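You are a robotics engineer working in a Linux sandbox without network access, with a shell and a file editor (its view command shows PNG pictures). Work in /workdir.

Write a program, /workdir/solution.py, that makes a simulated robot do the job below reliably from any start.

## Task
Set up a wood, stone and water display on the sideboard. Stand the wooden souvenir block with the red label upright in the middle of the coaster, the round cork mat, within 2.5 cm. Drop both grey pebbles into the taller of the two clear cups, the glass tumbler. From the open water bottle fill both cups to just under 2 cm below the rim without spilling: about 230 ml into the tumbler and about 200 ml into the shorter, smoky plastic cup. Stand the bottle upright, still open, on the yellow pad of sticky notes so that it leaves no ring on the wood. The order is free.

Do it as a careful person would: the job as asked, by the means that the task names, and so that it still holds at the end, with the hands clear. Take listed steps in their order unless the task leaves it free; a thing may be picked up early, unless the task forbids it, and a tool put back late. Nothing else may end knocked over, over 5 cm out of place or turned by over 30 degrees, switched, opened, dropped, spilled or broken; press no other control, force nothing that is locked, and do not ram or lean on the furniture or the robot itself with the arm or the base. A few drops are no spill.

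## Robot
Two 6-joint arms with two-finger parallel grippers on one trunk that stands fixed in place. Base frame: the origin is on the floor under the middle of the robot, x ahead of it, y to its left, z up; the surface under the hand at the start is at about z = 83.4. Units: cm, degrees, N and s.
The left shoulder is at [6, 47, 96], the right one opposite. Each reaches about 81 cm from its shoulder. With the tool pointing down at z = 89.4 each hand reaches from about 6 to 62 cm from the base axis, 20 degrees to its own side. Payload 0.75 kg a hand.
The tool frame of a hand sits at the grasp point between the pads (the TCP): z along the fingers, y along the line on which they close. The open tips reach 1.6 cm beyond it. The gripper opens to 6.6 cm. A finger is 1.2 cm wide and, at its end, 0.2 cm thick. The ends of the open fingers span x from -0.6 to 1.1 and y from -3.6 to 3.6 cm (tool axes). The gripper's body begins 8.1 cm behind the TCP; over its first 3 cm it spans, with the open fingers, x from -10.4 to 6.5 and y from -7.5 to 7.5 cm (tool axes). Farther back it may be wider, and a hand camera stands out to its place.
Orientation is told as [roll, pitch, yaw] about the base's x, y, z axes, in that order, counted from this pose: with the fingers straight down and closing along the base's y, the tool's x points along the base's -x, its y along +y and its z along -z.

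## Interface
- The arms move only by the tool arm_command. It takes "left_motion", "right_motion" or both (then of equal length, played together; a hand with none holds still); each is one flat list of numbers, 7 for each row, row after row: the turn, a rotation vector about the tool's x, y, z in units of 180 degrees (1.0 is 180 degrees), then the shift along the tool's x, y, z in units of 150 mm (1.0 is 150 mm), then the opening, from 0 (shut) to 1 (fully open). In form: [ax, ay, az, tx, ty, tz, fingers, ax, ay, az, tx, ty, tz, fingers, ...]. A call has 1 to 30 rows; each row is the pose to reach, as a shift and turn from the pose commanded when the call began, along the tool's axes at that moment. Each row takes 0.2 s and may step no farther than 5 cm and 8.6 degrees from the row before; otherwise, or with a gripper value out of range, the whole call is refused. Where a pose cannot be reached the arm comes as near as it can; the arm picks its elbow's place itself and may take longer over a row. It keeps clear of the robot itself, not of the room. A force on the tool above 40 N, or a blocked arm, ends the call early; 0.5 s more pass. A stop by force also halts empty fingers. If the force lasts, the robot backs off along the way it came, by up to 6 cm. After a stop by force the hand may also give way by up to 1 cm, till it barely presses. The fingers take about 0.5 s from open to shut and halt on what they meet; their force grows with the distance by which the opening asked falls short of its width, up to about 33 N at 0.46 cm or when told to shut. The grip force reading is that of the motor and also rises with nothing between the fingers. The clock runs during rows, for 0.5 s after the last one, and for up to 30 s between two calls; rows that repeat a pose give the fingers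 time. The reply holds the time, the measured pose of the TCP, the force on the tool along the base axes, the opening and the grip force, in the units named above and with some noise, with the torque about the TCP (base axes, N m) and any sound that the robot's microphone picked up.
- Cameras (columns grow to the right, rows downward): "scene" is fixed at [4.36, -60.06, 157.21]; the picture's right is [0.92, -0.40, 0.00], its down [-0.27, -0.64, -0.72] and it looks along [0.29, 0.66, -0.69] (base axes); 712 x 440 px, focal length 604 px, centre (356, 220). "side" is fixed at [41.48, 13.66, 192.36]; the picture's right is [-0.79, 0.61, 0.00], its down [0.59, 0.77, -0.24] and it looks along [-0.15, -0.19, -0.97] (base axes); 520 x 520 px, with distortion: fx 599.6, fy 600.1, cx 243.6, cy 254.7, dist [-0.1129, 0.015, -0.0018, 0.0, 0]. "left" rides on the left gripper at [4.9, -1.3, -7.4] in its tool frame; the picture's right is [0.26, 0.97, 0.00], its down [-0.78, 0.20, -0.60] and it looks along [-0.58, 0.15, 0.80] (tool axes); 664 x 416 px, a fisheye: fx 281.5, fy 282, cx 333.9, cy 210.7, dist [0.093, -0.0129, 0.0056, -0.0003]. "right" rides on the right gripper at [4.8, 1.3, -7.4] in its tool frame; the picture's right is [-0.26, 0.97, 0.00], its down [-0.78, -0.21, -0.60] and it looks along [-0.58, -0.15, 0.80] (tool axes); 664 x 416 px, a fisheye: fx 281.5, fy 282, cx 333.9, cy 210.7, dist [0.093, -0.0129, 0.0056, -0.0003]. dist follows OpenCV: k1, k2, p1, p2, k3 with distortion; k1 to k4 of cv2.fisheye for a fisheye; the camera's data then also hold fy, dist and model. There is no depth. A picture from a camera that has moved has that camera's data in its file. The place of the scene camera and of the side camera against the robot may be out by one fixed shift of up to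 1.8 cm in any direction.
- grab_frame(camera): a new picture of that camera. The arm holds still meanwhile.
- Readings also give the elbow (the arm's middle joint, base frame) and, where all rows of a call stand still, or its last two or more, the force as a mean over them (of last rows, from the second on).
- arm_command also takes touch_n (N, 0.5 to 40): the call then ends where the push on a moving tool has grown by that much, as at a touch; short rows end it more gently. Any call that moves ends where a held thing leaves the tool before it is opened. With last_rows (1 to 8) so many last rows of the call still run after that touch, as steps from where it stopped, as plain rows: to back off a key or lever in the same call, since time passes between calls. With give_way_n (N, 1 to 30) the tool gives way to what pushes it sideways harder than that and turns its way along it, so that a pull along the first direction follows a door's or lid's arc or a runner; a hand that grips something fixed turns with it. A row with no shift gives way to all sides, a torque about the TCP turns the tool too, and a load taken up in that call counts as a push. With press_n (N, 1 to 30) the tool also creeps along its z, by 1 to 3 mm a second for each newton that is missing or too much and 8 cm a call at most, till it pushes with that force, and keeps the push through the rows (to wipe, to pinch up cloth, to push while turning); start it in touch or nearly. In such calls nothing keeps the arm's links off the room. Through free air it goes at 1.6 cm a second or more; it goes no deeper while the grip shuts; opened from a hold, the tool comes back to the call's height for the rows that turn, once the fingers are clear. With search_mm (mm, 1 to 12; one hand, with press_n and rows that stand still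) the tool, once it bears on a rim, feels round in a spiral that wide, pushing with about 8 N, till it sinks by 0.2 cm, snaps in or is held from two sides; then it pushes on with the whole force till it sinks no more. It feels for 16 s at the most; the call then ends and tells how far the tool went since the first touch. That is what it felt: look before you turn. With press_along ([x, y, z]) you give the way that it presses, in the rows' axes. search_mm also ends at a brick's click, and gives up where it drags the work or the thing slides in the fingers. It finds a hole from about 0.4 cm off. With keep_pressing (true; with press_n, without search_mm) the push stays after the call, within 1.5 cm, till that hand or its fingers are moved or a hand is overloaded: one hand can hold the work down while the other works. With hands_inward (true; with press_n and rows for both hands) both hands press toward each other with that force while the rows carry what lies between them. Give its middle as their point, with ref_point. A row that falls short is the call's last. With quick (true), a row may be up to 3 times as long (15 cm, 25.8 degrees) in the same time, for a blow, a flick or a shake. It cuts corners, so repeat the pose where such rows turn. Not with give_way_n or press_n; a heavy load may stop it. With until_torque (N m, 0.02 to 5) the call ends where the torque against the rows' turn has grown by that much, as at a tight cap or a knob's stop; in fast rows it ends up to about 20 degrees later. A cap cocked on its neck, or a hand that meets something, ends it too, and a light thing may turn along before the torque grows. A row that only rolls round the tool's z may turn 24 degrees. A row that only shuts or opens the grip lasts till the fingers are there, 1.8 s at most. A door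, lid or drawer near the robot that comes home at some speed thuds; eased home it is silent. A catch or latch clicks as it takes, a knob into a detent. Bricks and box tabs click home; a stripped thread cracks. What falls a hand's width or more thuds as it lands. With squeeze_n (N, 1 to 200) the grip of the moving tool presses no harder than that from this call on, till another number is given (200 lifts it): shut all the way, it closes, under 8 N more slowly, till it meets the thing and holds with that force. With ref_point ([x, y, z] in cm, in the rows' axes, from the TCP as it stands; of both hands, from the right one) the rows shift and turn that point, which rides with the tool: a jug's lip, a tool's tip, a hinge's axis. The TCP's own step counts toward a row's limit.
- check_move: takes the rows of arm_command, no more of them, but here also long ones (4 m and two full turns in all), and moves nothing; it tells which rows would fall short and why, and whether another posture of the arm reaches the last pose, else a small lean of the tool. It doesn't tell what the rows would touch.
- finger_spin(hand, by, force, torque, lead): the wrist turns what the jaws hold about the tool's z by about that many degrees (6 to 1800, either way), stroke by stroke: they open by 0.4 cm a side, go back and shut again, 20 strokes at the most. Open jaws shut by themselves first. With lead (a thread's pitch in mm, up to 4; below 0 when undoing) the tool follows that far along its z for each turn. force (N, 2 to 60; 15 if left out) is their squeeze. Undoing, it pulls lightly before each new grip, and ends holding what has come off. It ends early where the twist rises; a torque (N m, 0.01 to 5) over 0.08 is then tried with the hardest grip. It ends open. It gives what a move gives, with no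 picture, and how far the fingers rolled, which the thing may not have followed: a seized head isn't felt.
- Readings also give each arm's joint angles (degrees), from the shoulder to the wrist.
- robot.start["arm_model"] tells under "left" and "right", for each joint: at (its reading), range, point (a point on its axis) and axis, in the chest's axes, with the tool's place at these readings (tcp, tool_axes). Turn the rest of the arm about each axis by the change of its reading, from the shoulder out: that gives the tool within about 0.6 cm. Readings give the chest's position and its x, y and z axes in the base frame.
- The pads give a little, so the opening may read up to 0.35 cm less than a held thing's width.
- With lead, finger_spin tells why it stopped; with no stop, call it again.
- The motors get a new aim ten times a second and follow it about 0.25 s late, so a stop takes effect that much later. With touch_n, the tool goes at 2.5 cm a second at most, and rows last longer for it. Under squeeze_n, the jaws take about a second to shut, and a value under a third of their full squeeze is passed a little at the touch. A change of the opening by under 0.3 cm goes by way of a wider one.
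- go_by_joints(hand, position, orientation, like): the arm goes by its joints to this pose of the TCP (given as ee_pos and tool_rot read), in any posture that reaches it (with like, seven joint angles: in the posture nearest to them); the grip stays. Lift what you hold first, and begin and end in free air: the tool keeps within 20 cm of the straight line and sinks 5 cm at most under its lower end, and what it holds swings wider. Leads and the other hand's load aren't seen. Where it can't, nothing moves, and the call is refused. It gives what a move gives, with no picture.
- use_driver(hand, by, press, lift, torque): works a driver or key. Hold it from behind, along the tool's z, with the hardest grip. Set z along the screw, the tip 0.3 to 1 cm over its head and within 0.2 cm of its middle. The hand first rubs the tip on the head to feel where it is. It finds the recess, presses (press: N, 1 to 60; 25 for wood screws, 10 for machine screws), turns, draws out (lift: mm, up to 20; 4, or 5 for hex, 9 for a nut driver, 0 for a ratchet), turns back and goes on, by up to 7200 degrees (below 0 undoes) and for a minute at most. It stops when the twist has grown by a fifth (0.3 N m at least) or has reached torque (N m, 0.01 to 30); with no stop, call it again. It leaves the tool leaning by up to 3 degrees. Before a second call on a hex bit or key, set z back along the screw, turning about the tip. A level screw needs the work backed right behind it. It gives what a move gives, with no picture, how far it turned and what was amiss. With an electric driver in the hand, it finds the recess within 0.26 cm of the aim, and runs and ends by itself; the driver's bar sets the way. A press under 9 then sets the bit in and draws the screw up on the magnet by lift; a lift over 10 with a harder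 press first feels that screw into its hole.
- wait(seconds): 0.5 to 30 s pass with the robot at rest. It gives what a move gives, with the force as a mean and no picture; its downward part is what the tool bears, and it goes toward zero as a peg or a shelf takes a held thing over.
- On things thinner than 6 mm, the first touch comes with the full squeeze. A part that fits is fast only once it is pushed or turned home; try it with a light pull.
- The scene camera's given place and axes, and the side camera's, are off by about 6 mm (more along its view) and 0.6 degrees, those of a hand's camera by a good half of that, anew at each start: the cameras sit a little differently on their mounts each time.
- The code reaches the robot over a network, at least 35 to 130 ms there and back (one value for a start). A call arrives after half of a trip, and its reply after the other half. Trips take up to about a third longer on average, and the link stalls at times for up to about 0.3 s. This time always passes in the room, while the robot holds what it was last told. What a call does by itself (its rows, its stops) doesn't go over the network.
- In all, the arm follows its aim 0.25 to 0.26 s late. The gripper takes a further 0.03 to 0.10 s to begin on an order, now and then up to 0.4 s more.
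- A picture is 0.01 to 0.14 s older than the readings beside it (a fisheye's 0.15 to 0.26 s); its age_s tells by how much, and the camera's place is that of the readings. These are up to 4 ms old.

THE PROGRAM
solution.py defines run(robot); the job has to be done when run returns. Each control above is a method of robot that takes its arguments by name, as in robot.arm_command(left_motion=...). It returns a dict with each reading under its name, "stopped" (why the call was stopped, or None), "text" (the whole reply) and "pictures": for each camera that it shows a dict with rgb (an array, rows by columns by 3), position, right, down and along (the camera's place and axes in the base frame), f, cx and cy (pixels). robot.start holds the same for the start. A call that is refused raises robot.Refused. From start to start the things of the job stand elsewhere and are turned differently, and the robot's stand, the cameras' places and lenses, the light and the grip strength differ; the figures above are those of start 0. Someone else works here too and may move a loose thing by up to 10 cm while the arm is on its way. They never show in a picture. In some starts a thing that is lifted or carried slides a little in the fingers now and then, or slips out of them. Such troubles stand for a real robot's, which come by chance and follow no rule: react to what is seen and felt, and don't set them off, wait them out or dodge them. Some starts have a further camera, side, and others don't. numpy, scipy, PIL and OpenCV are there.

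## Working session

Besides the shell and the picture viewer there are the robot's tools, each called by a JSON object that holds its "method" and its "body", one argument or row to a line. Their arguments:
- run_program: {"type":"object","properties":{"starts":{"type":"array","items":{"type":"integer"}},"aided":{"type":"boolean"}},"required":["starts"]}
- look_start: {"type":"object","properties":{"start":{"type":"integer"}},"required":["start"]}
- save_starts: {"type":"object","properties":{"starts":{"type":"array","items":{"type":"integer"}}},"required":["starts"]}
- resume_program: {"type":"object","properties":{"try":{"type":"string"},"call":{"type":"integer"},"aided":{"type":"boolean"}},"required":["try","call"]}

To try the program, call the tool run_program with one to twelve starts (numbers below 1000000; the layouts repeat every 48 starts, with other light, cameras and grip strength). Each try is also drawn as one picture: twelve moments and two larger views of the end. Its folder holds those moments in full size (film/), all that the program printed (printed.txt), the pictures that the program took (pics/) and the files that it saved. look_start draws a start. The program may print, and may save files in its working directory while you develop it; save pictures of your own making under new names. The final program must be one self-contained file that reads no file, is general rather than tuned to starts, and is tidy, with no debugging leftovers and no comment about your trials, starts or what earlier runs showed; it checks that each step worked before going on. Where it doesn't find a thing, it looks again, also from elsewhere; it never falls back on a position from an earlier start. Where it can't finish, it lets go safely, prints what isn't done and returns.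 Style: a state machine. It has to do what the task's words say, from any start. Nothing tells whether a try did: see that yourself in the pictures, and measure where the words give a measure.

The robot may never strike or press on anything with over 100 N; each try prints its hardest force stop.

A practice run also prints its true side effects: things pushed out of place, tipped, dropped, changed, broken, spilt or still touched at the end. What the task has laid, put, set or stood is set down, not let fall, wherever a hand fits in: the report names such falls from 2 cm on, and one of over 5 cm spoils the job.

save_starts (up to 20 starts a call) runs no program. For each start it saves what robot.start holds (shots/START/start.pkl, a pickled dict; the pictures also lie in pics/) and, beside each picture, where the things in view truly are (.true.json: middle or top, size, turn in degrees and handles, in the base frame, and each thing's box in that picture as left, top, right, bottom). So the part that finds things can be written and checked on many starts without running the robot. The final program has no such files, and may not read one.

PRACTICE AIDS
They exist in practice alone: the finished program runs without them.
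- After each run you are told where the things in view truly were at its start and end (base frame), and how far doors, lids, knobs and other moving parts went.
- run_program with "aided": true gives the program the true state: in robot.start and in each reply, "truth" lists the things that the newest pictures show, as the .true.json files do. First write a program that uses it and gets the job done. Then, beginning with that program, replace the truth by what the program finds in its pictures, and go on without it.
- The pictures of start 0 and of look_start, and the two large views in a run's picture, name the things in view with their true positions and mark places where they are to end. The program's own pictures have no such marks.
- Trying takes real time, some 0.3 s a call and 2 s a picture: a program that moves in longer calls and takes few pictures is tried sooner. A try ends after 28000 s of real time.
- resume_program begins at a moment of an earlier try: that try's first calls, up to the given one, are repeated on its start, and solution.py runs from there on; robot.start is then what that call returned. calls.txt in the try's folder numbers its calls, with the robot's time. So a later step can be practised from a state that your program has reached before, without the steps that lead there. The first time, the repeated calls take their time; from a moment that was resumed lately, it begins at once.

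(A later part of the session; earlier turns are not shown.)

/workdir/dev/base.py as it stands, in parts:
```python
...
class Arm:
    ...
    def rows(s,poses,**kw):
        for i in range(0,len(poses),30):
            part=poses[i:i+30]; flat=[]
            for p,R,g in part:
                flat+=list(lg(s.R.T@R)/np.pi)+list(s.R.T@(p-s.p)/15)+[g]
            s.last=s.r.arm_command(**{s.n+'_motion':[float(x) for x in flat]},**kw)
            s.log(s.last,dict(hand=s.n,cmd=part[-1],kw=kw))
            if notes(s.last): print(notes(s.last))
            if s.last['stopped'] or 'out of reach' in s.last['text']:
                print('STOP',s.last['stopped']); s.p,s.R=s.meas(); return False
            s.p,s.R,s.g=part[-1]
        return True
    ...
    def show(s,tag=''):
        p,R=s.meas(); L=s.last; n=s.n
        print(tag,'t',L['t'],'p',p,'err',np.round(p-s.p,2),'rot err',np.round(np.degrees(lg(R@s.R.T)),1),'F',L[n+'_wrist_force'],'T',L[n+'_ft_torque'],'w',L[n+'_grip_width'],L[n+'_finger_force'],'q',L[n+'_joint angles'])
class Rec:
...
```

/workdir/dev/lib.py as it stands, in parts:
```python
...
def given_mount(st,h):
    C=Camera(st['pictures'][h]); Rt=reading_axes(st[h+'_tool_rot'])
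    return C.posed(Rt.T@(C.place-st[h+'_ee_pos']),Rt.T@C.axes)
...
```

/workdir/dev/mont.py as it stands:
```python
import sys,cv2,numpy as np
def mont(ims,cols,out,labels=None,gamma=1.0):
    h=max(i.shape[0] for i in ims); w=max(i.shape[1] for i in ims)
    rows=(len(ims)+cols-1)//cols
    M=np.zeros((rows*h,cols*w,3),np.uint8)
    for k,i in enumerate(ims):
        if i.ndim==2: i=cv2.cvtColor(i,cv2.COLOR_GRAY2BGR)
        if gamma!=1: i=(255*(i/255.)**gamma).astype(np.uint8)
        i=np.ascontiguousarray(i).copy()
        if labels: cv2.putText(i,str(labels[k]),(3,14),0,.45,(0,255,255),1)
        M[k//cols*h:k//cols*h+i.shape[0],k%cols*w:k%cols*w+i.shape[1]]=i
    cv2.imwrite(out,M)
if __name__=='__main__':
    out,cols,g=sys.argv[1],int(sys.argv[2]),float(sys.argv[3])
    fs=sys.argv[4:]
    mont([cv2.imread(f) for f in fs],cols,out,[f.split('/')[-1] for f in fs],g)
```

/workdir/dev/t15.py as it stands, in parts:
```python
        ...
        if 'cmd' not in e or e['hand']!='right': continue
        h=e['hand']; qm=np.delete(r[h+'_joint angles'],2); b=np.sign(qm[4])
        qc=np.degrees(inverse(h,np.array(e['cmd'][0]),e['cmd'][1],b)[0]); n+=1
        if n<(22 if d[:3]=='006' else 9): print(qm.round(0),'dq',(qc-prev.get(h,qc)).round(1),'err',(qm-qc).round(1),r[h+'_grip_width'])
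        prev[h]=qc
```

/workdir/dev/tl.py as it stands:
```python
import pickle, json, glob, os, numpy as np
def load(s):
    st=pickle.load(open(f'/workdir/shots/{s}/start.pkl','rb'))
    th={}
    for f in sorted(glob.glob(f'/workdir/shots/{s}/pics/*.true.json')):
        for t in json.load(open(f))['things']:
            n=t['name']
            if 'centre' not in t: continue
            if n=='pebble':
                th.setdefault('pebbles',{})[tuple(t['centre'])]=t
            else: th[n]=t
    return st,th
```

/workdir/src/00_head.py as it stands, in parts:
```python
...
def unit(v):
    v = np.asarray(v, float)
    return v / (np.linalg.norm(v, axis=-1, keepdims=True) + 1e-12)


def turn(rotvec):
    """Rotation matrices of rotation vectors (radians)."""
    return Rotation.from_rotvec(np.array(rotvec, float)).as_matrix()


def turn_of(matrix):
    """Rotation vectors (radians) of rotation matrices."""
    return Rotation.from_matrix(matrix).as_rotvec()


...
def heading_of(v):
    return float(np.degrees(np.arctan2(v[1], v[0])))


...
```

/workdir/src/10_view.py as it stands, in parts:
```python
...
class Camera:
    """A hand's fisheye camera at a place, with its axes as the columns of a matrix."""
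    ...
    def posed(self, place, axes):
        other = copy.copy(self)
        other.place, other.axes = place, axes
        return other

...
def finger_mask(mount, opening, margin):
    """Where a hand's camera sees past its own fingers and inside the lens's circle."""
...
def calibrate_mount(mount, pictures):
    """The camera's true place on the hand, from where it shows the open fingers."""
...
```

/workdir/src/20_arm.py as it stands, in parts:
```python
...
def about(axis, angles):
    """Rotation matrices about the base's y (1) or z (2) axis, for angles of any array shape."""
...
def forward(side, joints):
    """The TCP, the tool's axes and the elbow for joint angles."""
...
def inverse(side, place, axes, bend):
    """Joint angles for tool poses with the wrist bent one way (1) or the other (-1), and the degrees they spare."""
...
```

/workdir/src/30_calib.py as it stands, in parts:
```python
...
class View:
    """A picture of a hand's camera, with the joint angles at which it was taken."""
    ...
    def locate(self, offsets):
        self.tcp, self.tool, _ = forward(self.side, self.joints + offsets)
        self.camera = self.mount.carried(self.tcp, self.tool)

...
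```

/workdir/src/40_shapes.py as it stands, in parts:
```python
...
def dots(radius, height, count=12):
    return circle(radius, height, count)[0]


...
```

View /workdir/v/a.png

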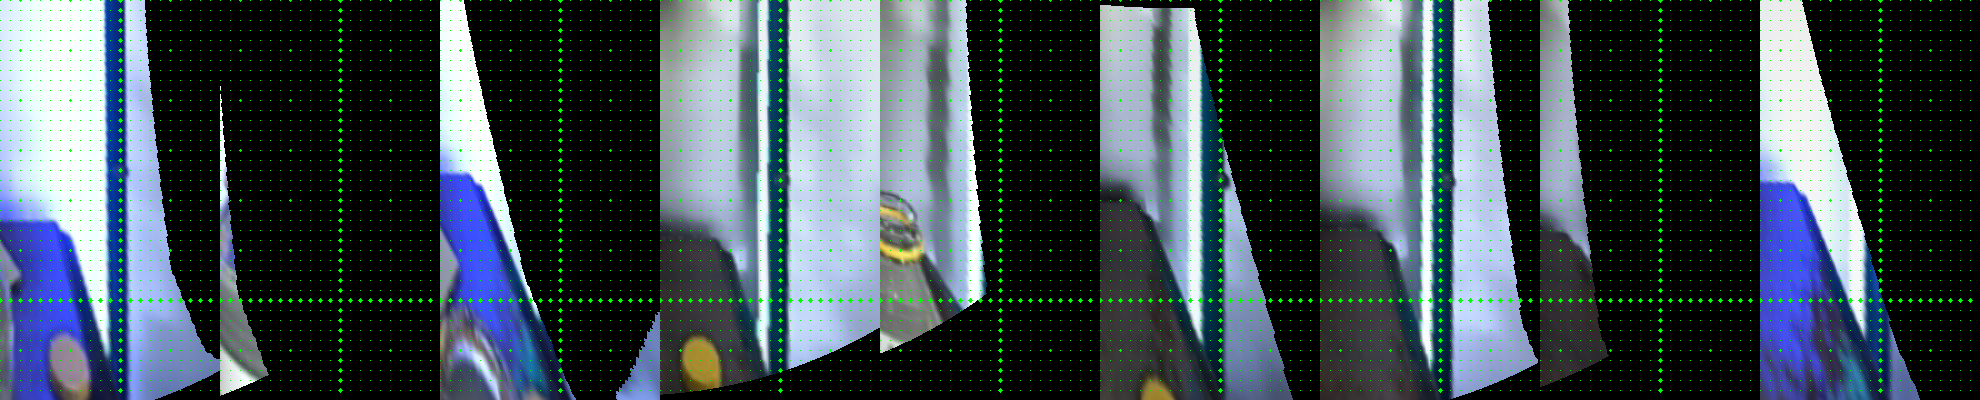

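```bash
cd /workdir
cat > src/50_plan.py <<'E'
# ---------------------------------------------------------------- obstacles and routes

class Trouble(Exception):
    """A step did not work as it should."""


def prism(x=0.0, y=0.0, half_x=0.0, half_y=0.0, radius=0.0, top=0.0, bottom=-99.0):
    """An upright solid over a rectangle that is widened by a radius."""
    return [x, y, half_x, half_y, radius, bottom, top]


SOLIDS = {
    "coaster": [prism(radius=5.0, top=COASTER_HEIGHT)],
    "pad": [prism(half_x=3.8, half_y=3.8, top=PAD_HEIGHT)],
    "lid": [prism(radius=1.6, top=1.3)],
    "pebble": [prism(radius=1.3, top=PEBBLE_HEIGHT)],
    "block": [prism(half_x=2.5, half_y=5.0, top=4.0), prism(y=0.9, half_y=2.0, radius=0.5, top=8.6),
              prism(y=HEADSTOCK_Y, half_y=2.3, radius=0.6, top=12.5)],
    "tumbler": [prism(radius=4.0, top=TUMBLER_RIM[0])],
    "cup": [prism(radius=3.8, top=CUP_RIM[0])],
    "bottle": [prism(radius=3.2, top=15.0), prism(radius=2.6, top=17.5), prism(radius=1.8, top=BOTTLE_HEIGHT)],
    "trophy": [prism(radius=3.0, top=3.5), prism(radius=2.0, top=19.4)],
    # The chest, its knobs, the lens and the body of the camera on it, and the room of the ship beside it.
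    "chest": [prism(half_x=6.9, half_y=11.2, top=12.6), prism(x=-7.4, half_y=3.0, radius=1.1, top=10.0),
              prism(x=-4.0, y=-5.4, half_x=3.9, half_y=3.6, top=20.0),
              prism(x=0.5, y=-4.4, half_x=3.5, half_y=6.5, top=22.7),
              prism(y=26.0, half_x=7.0, half_y=12.0, top=41.0), prism(y=48.0, half_x=12.6, half_y=24.0, top=41.0)],
    # The wall behind the sideboard's back edge, and the picture that hangs on it.
    "wall": [prism(x=51.0, half_x=50.0, half_y=200.0, top=200.0),
             prism(x=47.0, half_x=50.0, half_y=200.0, bottom=32.0, top=200.0)],
    "lamp": [prism(x=4.0, half_x=7.0, radius=1.5, top=200.0)],
}

# Balls (x, y, z, radius in tool axes) that fill a held thing, in its own frame.
BOTTLE_BALLS = np.array([(0, 0, 3.2, 3.2), (0, 0, 6.5, 3.3), (0, 0, 10, 3.3), (0, 0, 13.2, 3.2), (0, 0, 16.2, 2.3),
                         (0, 0, 18.3, 1.6), (0, 0, 20.1, 1.6)] + [(*p[:2], 1.0, 1.0) for p in dots(2.3, 0, 8)])
BLOCK_BALLS = np.array([(x, y, z, 1.1) for x in (-1.6, 1.6) for y in (-4.1, 0, 4.1) for z in (1.1, 3.0)]
                       + [(0, HEADSTOCK_Y + y, 10.5, 2.0) for y in (-1.3, 1.3)] + [(0, 0.9, 6.3, 2.4)])
NO_BALLS = np.zeros((0, 4))


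def gripper_balls(side, opening):
    """Balls in tool axes that fill a hand: the two fingertips first."""
    fingers = [(x, way * (opening / 2 + y), z, r) for x, y, z, r in
               ((0.45, 0.2, 1.0, 0.7), (0.3, 0.6, -0.8, 1.1), (0, 1.2, -3.0, 1.7), (0, 1.5, -5.6, 2.4)) for way in (-1, 1)]
    rail = [(x, y, -9.1, 1.7) for x in (-1.3, 1.3) for y in (-6.0, -3.0, 0, 3.0, 6.0)]
    lens = 1.3 if side == "right" else -1.3
    rest = [(-8.7, 0, -11.5, 3.0), (-4.5, 0, -11.5, 2.5), (4.7, lens, -8.8, 2.2),
            (0, 0, -13.0, 3.6), (0, 0, -16.5, 3.6), (0, 0, -WRIST_TO_TCP, 4.0)]
    return np.array(fingers + rail + rest)


class Body:
    """An arm with its hand and load as balls. Fingertips and load may come down to the sideboard."""

    def __init__(self, side, opening, load=NO_BALLS):
        hand = gripper_balls(side, opening)
        self.side, self.balls = side, np.vstack([hand, load])
        self.shares = np.linspace(0.15, 1, 7)[:, None]
        self.radii = np.r_[self.balls[:, 3], np.linspace(3.8, 5.5, 7), [5.0] * 3]
        self.leeway = np.zeros(len(self.radii))
        self.leeway[:4], self.leeway[len(hand):len(self.balls)] = 3.0, 1.0

    def centres(self, joints):
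        tcp, axes, elbow = forward(self.side, joints)
        hand = tcp[..., None, :] + self.balls[:, :3] @ np.swapaxes(axes, -1, -2)
        wrist, elbow = (tcp - WRIST_TO_TCP * axes[..., 2])[..., None, :], elbow[..., None, :]
        upper = elbow + (SHOULDERS[self.side] - elbow) * np.array([[0.25], [0.5], [0.75]])
        return np.concatenate([hand, wrist + (elbow - wrist) * self.shares, upper], -2)


class Obstacles:
    """The known things as solids, and balls that stand for the other arm."""

    def __init__(self, places, balls=NO_BALLS):
        self.solids, self.balls = [], balls
        for name, (x, y, yaw) in places.items():
            cos, sin = np.cos(yaw), np.sin(yaw)
            for dx, dy, *size in SOLIDS[kind_of(name)]:
                self.solids.append((x + cos * dx - sin * dy, y + sin * dx + cos * dy, cos, sin, *size))

    def distance(self, points):
        x, y, z = np.moveaxis(np.asarray(points - TABLE * UP, np.float32), -1, 0).copy()
        nearest = np.full(x.shape, 99.0, np.float32)
        for cx, cy, cos, sin, half_x, half_y, radius, bottom, top in np.array(self.solids, np.float32):
            u = np.abs((x - cx) * cos + (y - cy) * sin) - half_x
            v = np.abs((y - cy) * cos - (x - cx) * sin) - half_y
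            flat = np.hypot(np.maximum(u, 0), np.maximum(v, 0)) + np.minimum(np.maximum(u, v), 0) - radius
            upright = np.maximum(z - top, bottom - z)
            nearest = np.minimum(nearest, np.hypot(np.maximum(flat, 0), np.maximum(upright, 0))
                                 + np.minimum(np.maximum(flat, upright), 0))
        for bx, by, bz, radius in np.array(self.balls - [0, 0, TABLE, 0], np.float32):
            nearest = np.minimum(nearest, np.sqrt((x - bx) ** 2 + (y - by) ** 2 + (z - bz) ** 2) - radius)
        return nearest

    def gap(self, body, joints):
        """How far an arm stays from everything."""
        centres = body.centres(joints)
        return (np.minimum(self.distance(centres), centres[..., 2] - TABLE + body.leeway) - body.radii).min(-1)


def kind_of(name):
    return name.split()[0]


def strain(gap, spare, wanted=3.0):
    """What a pose costs by being near to things or to the arm's limits; over 100 where it will not do."""
    return (np.maximum(wanted - gap, 0) ** 2 + 30 * np.maximum(0.8 - gap, 0) + 100 * (gap < 0.1)
            + np.maximum(14 - spare, 0) ** 2 / 40 + 1000 * (spare < 2))


def jumps(joints):
    """Whether a joint would have to swing round between poses that follow each other."""
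    return (np.abs(np.diff(joints, axis=-2)) > 1.3).any((-1, -2))


def rate(body, obstacles, places, axes, bend):
    """Joint angles and cost of candidates, each a row of tool poses."""
    joints, spare = inverse(body.side, places, np.broadcast_to(axes, places.shape + (3,)), bend)
    costs = np.full(len(joints), 2000.0)
    fine = (spare.min(1) >= 2) & ~jumps(joints)
    if fine.any():
        each = strain(obstacles.gap(body, joints[fine]), spare[fine])
        costs[fine] = 0.7 * each.max(1) + 0.3 * each.mean(1)
    return joints, costs


def plan_route(body, obstacles, start, goal, solve, jitter, wanted, low=0.0):
    """Joint angles along a short and clear way between two states, which solve turns into joints and spare degrees.

    The way has two corners, which are drawn at random and improved. With low, height costs too.
    """
    def ways(corners, steps):
        ends = np.broadcast_to(start, corners[:, 0].shape), corners[:, 0], corners[:, 1], np.broadcast_to(goal, corners[:, 0].shape)
        share = (np.arange(steps) / steps)[:, None]
        legs = [a[:, None] + (b - a)[:, None] * share for a, b in zip(ends[:-1], ends[1:])]
        return solve(np.concatenate(legs + [ends[-1][:, None]], 1))

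    def judge(corners, steps):
        joints, spare = ways(corners, steps)
        tcp, gap = forward(body.side, joints)[0], obstacles.gap(body, joints)
        length = np.linalg.norm(np.diff(tcp, axis=1), axis=2) + 8 * np.linalg.norm(np.diff(joints, axis=1), axis=2)
        floor = np.minimum(gap[:, 0], gap[:, -1]).clip(max=0.8) - 0.25
        fine = (gap.min(1) >= floor) & (spare.min(1) >= min(0, spare[0, 0]) - 1) & ~jumps(joints)
        toll = 0.3 * np.minimum(strain(gap, spare, wanted), 200) + low * np.maximum(tcp[..., 2] - tcp[:, :1, 2], 0)
        return (length * (1 + (toll[:, 1:] + toll[:, :-1]) / 2)).sum(1) + 1000 * ~fine, fine, joints, gap

    chance = np.random.default_rng(0)
    best = np.array([start + (goal - start) * share for share in (1 / 3, 2 / 3)])
    _, fine, joints, gap = judge(best[None], 30)
    if fine[0] and gap.min() >= wanted:
        return joints[0]
    for rounds in ((1.0, 0.6, 0.3, 0.15), (2.0, 1.5, 1.0, 0.5, 0.25, 0.12)):
        for scale in rounds:
            draws = chance.normal(size=(120, 2, len(start))) * 0.7 + chance.normal(size=(120, 1, len(start))) * 0.7
            corners = best + draws * jitter * scale * (np.arange(120) > 0)[:, None, None]
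            best = corners[np.argmin(judge(corners, 12)[0])]
        _, fine, joints, _ = judge(best[None], 30)
        if fine[0]:
            return joints[0]
    raise Trouble(f"no clear way for the {body.side} arm")
E
cat > src/60_hand.py <<'E'
# ---------------------------------------------------------------- a hand

def reading_axes(angles):
    return Rotation.from_euler("xyz", angles, degrees=True).as_matrix() @ TOOL_DOWN


def lengths_along(places, axes, step, swing):
    """The running length of a row of poses, in steps of so many cm or degrees."""
    turns = np.degrees(np.linalg.norm(turn_of(axes[1:] @ np.swapaxes(axes[:-1], 1, 2)), axis=1))
    return np.r_[0, np.cumsum(np.maximum(np.linalg.norm(np.diff(places, axis=0), axis=1) / step, turns / swing) + 1e-6)]


class Hand:
    """One arm, moved by its true joint angles: the readings plus the offsets that the survey finds."""

    def __init__(self, robot, side):
        self.robot, self.side = robot, side
        self.offsets = np.zeros(6)
        self.note(robot.start)
        self.aim = self.readings.copy()
        self.target = self.readings.copy()
        self.opening = FULL_OPENING
        self.load, self.grip = None, None
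        camera, axes = Camera(robot.start["pictures"][side]), reading_axes(robot.start[side + "_tool_rot"])
        self.told_mount = camera.posed(axes.T @ (camera.place - robot.start[side + "_ee_pos"]), axes.T @ camera.axes)
        self.mount = calibrate_mount(self.told_mount, [robot.start["pictures"][side]["rgb"]])

    def note(self, reply):
        self.readings = np.radians(np.delete(reply[self.side + "_joint angles"], 2))
        self.width = float(reply[self.side + "_grip_width"])
        self.force = np.array(reply[self.side + "_wrist_force"], float)

    @property
    def joints(self):
        return self.readings + self.offsets

    @property
    def bend(self):
        return 1 if self.joints[4] > 0 else -1

    @property
    def pose(self):
        return forward(self.side, self.joints)[:2]

    @property
    def goal(self):
        return forward(self.side, self.target)[:2]

    def body(self, opening=None):
        balls = {"bottle": BOTTLE_BALLS, "block": BLOCK_BALLS}.get(self.load, NO_BALLS)
        if len(balls):
            balls = np.c_[self.grip[0] + balls[:, :3] @ self.grip[1].T, balls[:, 3]]
        return Body(self.side, self.opening if opening is None else opening, balls)

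    def balls(self, joints=None):
        body = self.body()
        centres = body.centres(self.joints if joints is None else joints)
        return np.c_[centres.reshape(-1, 3), np.resize(body.radii, centres.shape[:-1]).ravel()]

    def take(self, name, origin, axes):
        """Remember how a thing that stands at a pose sits in the fingers."""
        tcp, tool = self.pose
        self.load, self.grip = name, (tool.T @ (origin - tcp), tool.T @ axes)

    def tool_for(self, origin, axes):
        """The tool poses that bring the held thing to these poses."""
        tool = axes @ self.grip[1].T
        return origin - tool @ self.grip[0], tool

    def held_pose(self):
        tcp, tool = self.pose
        return tcp + tool @ self.grip[0], tool @ self.grip[1]

    def command(self, aims, grip=None, **options):
        """One call through these joint aims. Tells why it was stopped, if it was."""
        grip = (0.0 if self.load else self.opening / FULL_OPENING) if grip is None else grip
        place, axes, _ = forward(self.side, self.aim)
        places, turns, _ = forward(self.side, aims)
        rows = np.c_[turn_of(axes.T @ turns) / np.pi, (places - place) @ axes / 15, np.full(len(aims), grip)]
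        reply = self.robot.arm_command(**{self.side + "_motion": rows.ravel().tolist()}, **options)
        self.note(reply)
        stop = reply["stopped"] or ("a pose was out of reach" if "out of reach" in reply["text"] else None)
        if stop:
            self.aim, self.target = self.readings.copy(), self.joints
        else:
            self.aim = aims[-1]
        return stop

    def follow(self, path, step=4.5, swing=8.0, keep_trim=True, **options):
        """Move smoothly along true joint angles by so many cm and degrees a row. Tells whether a touch ended it."""
        trim = self.aim - self.target + self.offsets
        path = np.vstack([self.target, path])
        fading = np.ones(len(path)) if keep_trim else np.linspace(1, 0, len(path))
        aims = path - self.offsets + trim * fading[:, None]
        length = lengths_along(*forward(self.side, aims)[:2], step, swing)
        calls = int(np.ceil(1.4 * length[-1] / 28))
        rows = int(np.ceil(1.4 * length[-1] / calls))
        time = np.arange(1, rows + 1) / rows
        eased = time - 0.35 * np.sin(2 * np.pi * time) / (2 * np.pi)
        for call in range(calls):
            marks = (call + eased) / calls * length[-1]
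            stop = self.command(np.array([np.interp(marks, length, joint) for joint in aims.T]).T, **options)
            if stop and "touch_n" in options and "touch" in stop:
                return True
            if stop:
                raise Trouble(f"the {self.side} arm stopped: {stop}")
        self.target = path[-1]
        return False

    def solve(self, place, axes):
        joints, spare = inverse(self.side, place, axes, self.bend)
        if spare.min() < -3:
            raise Trouble(f"the {self.side} arm cannot reach there")
        return joints

    def line(self, place, axes=None, **options):
        """Move the tool straight to a pose."""
        start, start_axes = self.goal
        share = np.linspace(0, 1, 21)[1:, None]
        turns = turn(share * turn_of((start_axes if axes is None else axes) @ start_axes.T))
        return self.follow(self.solve(start + share * (place - start), turns @ start_axes), **options)

    def shift(self, by, **options):
        return self.line(self.goal[0] + by, **options)

    def settle(self, within=0.2, tries=4):
        """Work off what the soft joints trail behind their target."""
        for _ in range(tries):
            (place, axes), (goal, goal_axes) = self.pose, self.goal
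            if np.linalg.norm(place - goal) < within and np.linalg.norm(turn_of(axes @ goal_axes.T)) < within / 14:
                break
            aim = self.aim + 0.8 * np.clip(self.target - self.joints, -0.03, 0.03)
            stop = self.command(np.array([aim, aim]))
            if stop:
                raise Trouble(f"the {self.side} arm stopped: {stop}")

    def travel(self, joints, obstacles):
        """Take the empty hand to a posture by a clear way."""
        def solve(q):
            return q, np.degrees(np.minimum(q - JOINT_RANGES[:, 0], JOINT_RANGES[:, 1] - q).min(-1))

        def solve_bent(q):
            return q, np.minimum(solve(q)[1], np.degrees(q[..., 4] * self.bend - 0.15))

        same_bend = joints[4] * self.bend > 0
        path = plan_route(self.body(), obstacles, self.target, joints, solve_bent if same_bend else solve,
                          np.radians([14, 14, 14, 16, 20, 20]), 5.0)
        straight = np.flatnonzero(np.abs(path[:, 4]) < 0.2)
        if not same_bend:
            first, last = max(straight[0] - 1, 0), min(straight[-1] + 1, len(path) - 1)
            self.follow(path[:first + 1], keep_trim=False)
            self.bend_over(path[last])
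            path = path[last:]
        self.follow(path, keep_trim=False)

    def bend_over(self, joints):
        """Pass the straight wrist, which rows cannot."""
        aim = joints - self.offsets
        place, axes, _ = forward(self.side, aim)
        reply = self.robot.go_by_joints(
            hand=self.side, position=place.tolist(), like=np.insert(np.degrees(aim), 2, 0.0).tolist(),
            orientation=Rotation.from_matrix(axes @ TOOL_DOWN).as_euler("xyz", degrees=True).tolist())
        self.note(reply)
        if reply["stopped"] or np.abs(self.readings - aim).max() > 0.15:
            self.aim, self.target = self.readings.copy(), self.joints
            raise Trouble(f"the {self.side} arm did not take its posture")
        self.aim, self.target = aim, joints

    def carry(self, place, axes, obstacles, **options):
        """Take the held thing to a tool pose by a clear and low way, tilting it no further than at either end."""
        def state_of(tcp, tool):
            thing = tool @ self.grip[1]
            lean = np.cross(UP, thing[:, 2])
            tilt = unit(lean) * np.arctan2(np.linalg.norm(lean), thing[2, 2])
            return np.r_[tcp, tilt[:2], np.radians(heading_of((turn(-tilt) @ thing)[:, 0]))]

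        def solve(states):
            tilts = turn((states[..., 3:] * [1, 1, 0]).reshape(-1, 3)).reshape(states.shape[:-1] + (3, 3))
            return inverse(self.side, states[..., :3], tilts @ about(2, states[..., 5]) @ self.grip[1].T, self.bend)

        start, goal = state_of(*self.goal), state_of(place, axes)
        goal[5] = start[5] + (goal[5] - start[5] + np.pi) % (2 * np.pi) - np.pi
        self.follow(plan_route(self.body(), obstacles, start, goal, solve, np.array([5, 5, 5, 0, 0, 0.25]), 3.5, 0.04),
                    **options)

    def set_fingers(self, opening, **options):
        self.opening = opening
        stop = self.command(np.array([self.aim] * 2), opening / FULL_OPENING, **options)
        if stop:
            raise Trouble(f"the {self.side} arm stopped: {stop}")

    def look(self, still=True):
        """A picture, by default after the arm has come to rest."""
        if still:
            self.command(self.aim[None])
        return self.view_of(self.robot.grab_frame(camera=self.side)["pictures"][self.side])

    def view_of(self, picture):
        camera = Camera(picture)
        tool = camera.axes @ self.told_mount.axes.T
        readings = inverse(self.side, camera.place - tool @ self.told_mount.place, tool, self.bend)[0]
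        mask = finger_mask(self.mount, self.width, 4)
        view = View(self.side, readings, self.mount, np.ascontiguousarray(picture["rgb"]), mask)
        view.locate(self.offsets)
        return view
E
python - <<'E'
import pickle
rec=pickle.load(open('/workdir/runs/006_start2/rec.pkl','rb'))
print([k for k in rec[3].keys()])
print(rec[3]['text'])
E
rm -f v/a.png; cat > dev/t9.py <<'E'
exec(open('/workdir/dev/lib.py').read())
rec=pickle.load(open('runs/006_start2/rec.pkl','rb')); ims=[];lab=[]
for r in rec:
    e=r.get('extra') or {}
    if e.get('tag') in('cone','shut','r78','p82'): ims.append(r['pictures'][e['cam']]['rgb'][:,:,::-1]); lab.append(e['tag'])
mont(ims,2,'v/a.png',lab,.7)
E
python dev/t9.py
```

```text
['stopped', 'text', 't', 'left_ee_pos', 'left_tool_rot', 'left_wrist_force', 'left_ft_torque', 'left_grip_width', 'left_finger_force', 'left_joint angles', 'left_elbow', 'right_ee_pos', 'right_tool_rot', 'right_wrist_force', 'right_ft_torque', 'right_grip_width', 'right_finger_force', 'right_joint angles', 'right_elbow', "right joints allow a turn about the tool's z of", 'chest position', 'chest axes', 'truth', 'extra', 'pictures']
t: 7.0
left_ee_pos: [30.08, 47.03, 115.81]
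left_tool_rot: [-0.1, 0.3, -0.1]
left_wrist_force: [-1.2, -0.2, 1.2]
left_ft_torque: [0.11, -0.01, 0.02]
left_grip_width: 6.6
left_finger_force: 0.0
left_joint angles: [-0.2, -19.3, 0.0, 90.8, 0.2, 108.8, -0.3]
left_elbow: [1.76, 46.69, 126.04]
right_ee_pos: [40.97, -31.33, 99.81]
right_tool_rot: [0.0, -79.8, 23.6]
right_wrist_force: [-8.7, -6.1, -1.2]
right_ft_torque: [0.1, -0.23, 0.03]
right_grip_width: 6.61
right_finger_force: 0.1
right_joint angles: [24.8, -11.8, 0.0, 152.6, 1.9, -40.5, -1.3]
right_elbow: [5.62, -47.37, 126.57]
right joints allow a turn about the tool's z of: [170.0, -170.0]
chest position: [-0.0, -0.01, 96.01]
chest axes: [[1.0, 0.0, 0.0], [0.0, 1.0, 0.0], [0.0, 0.0, 1.0]]
```

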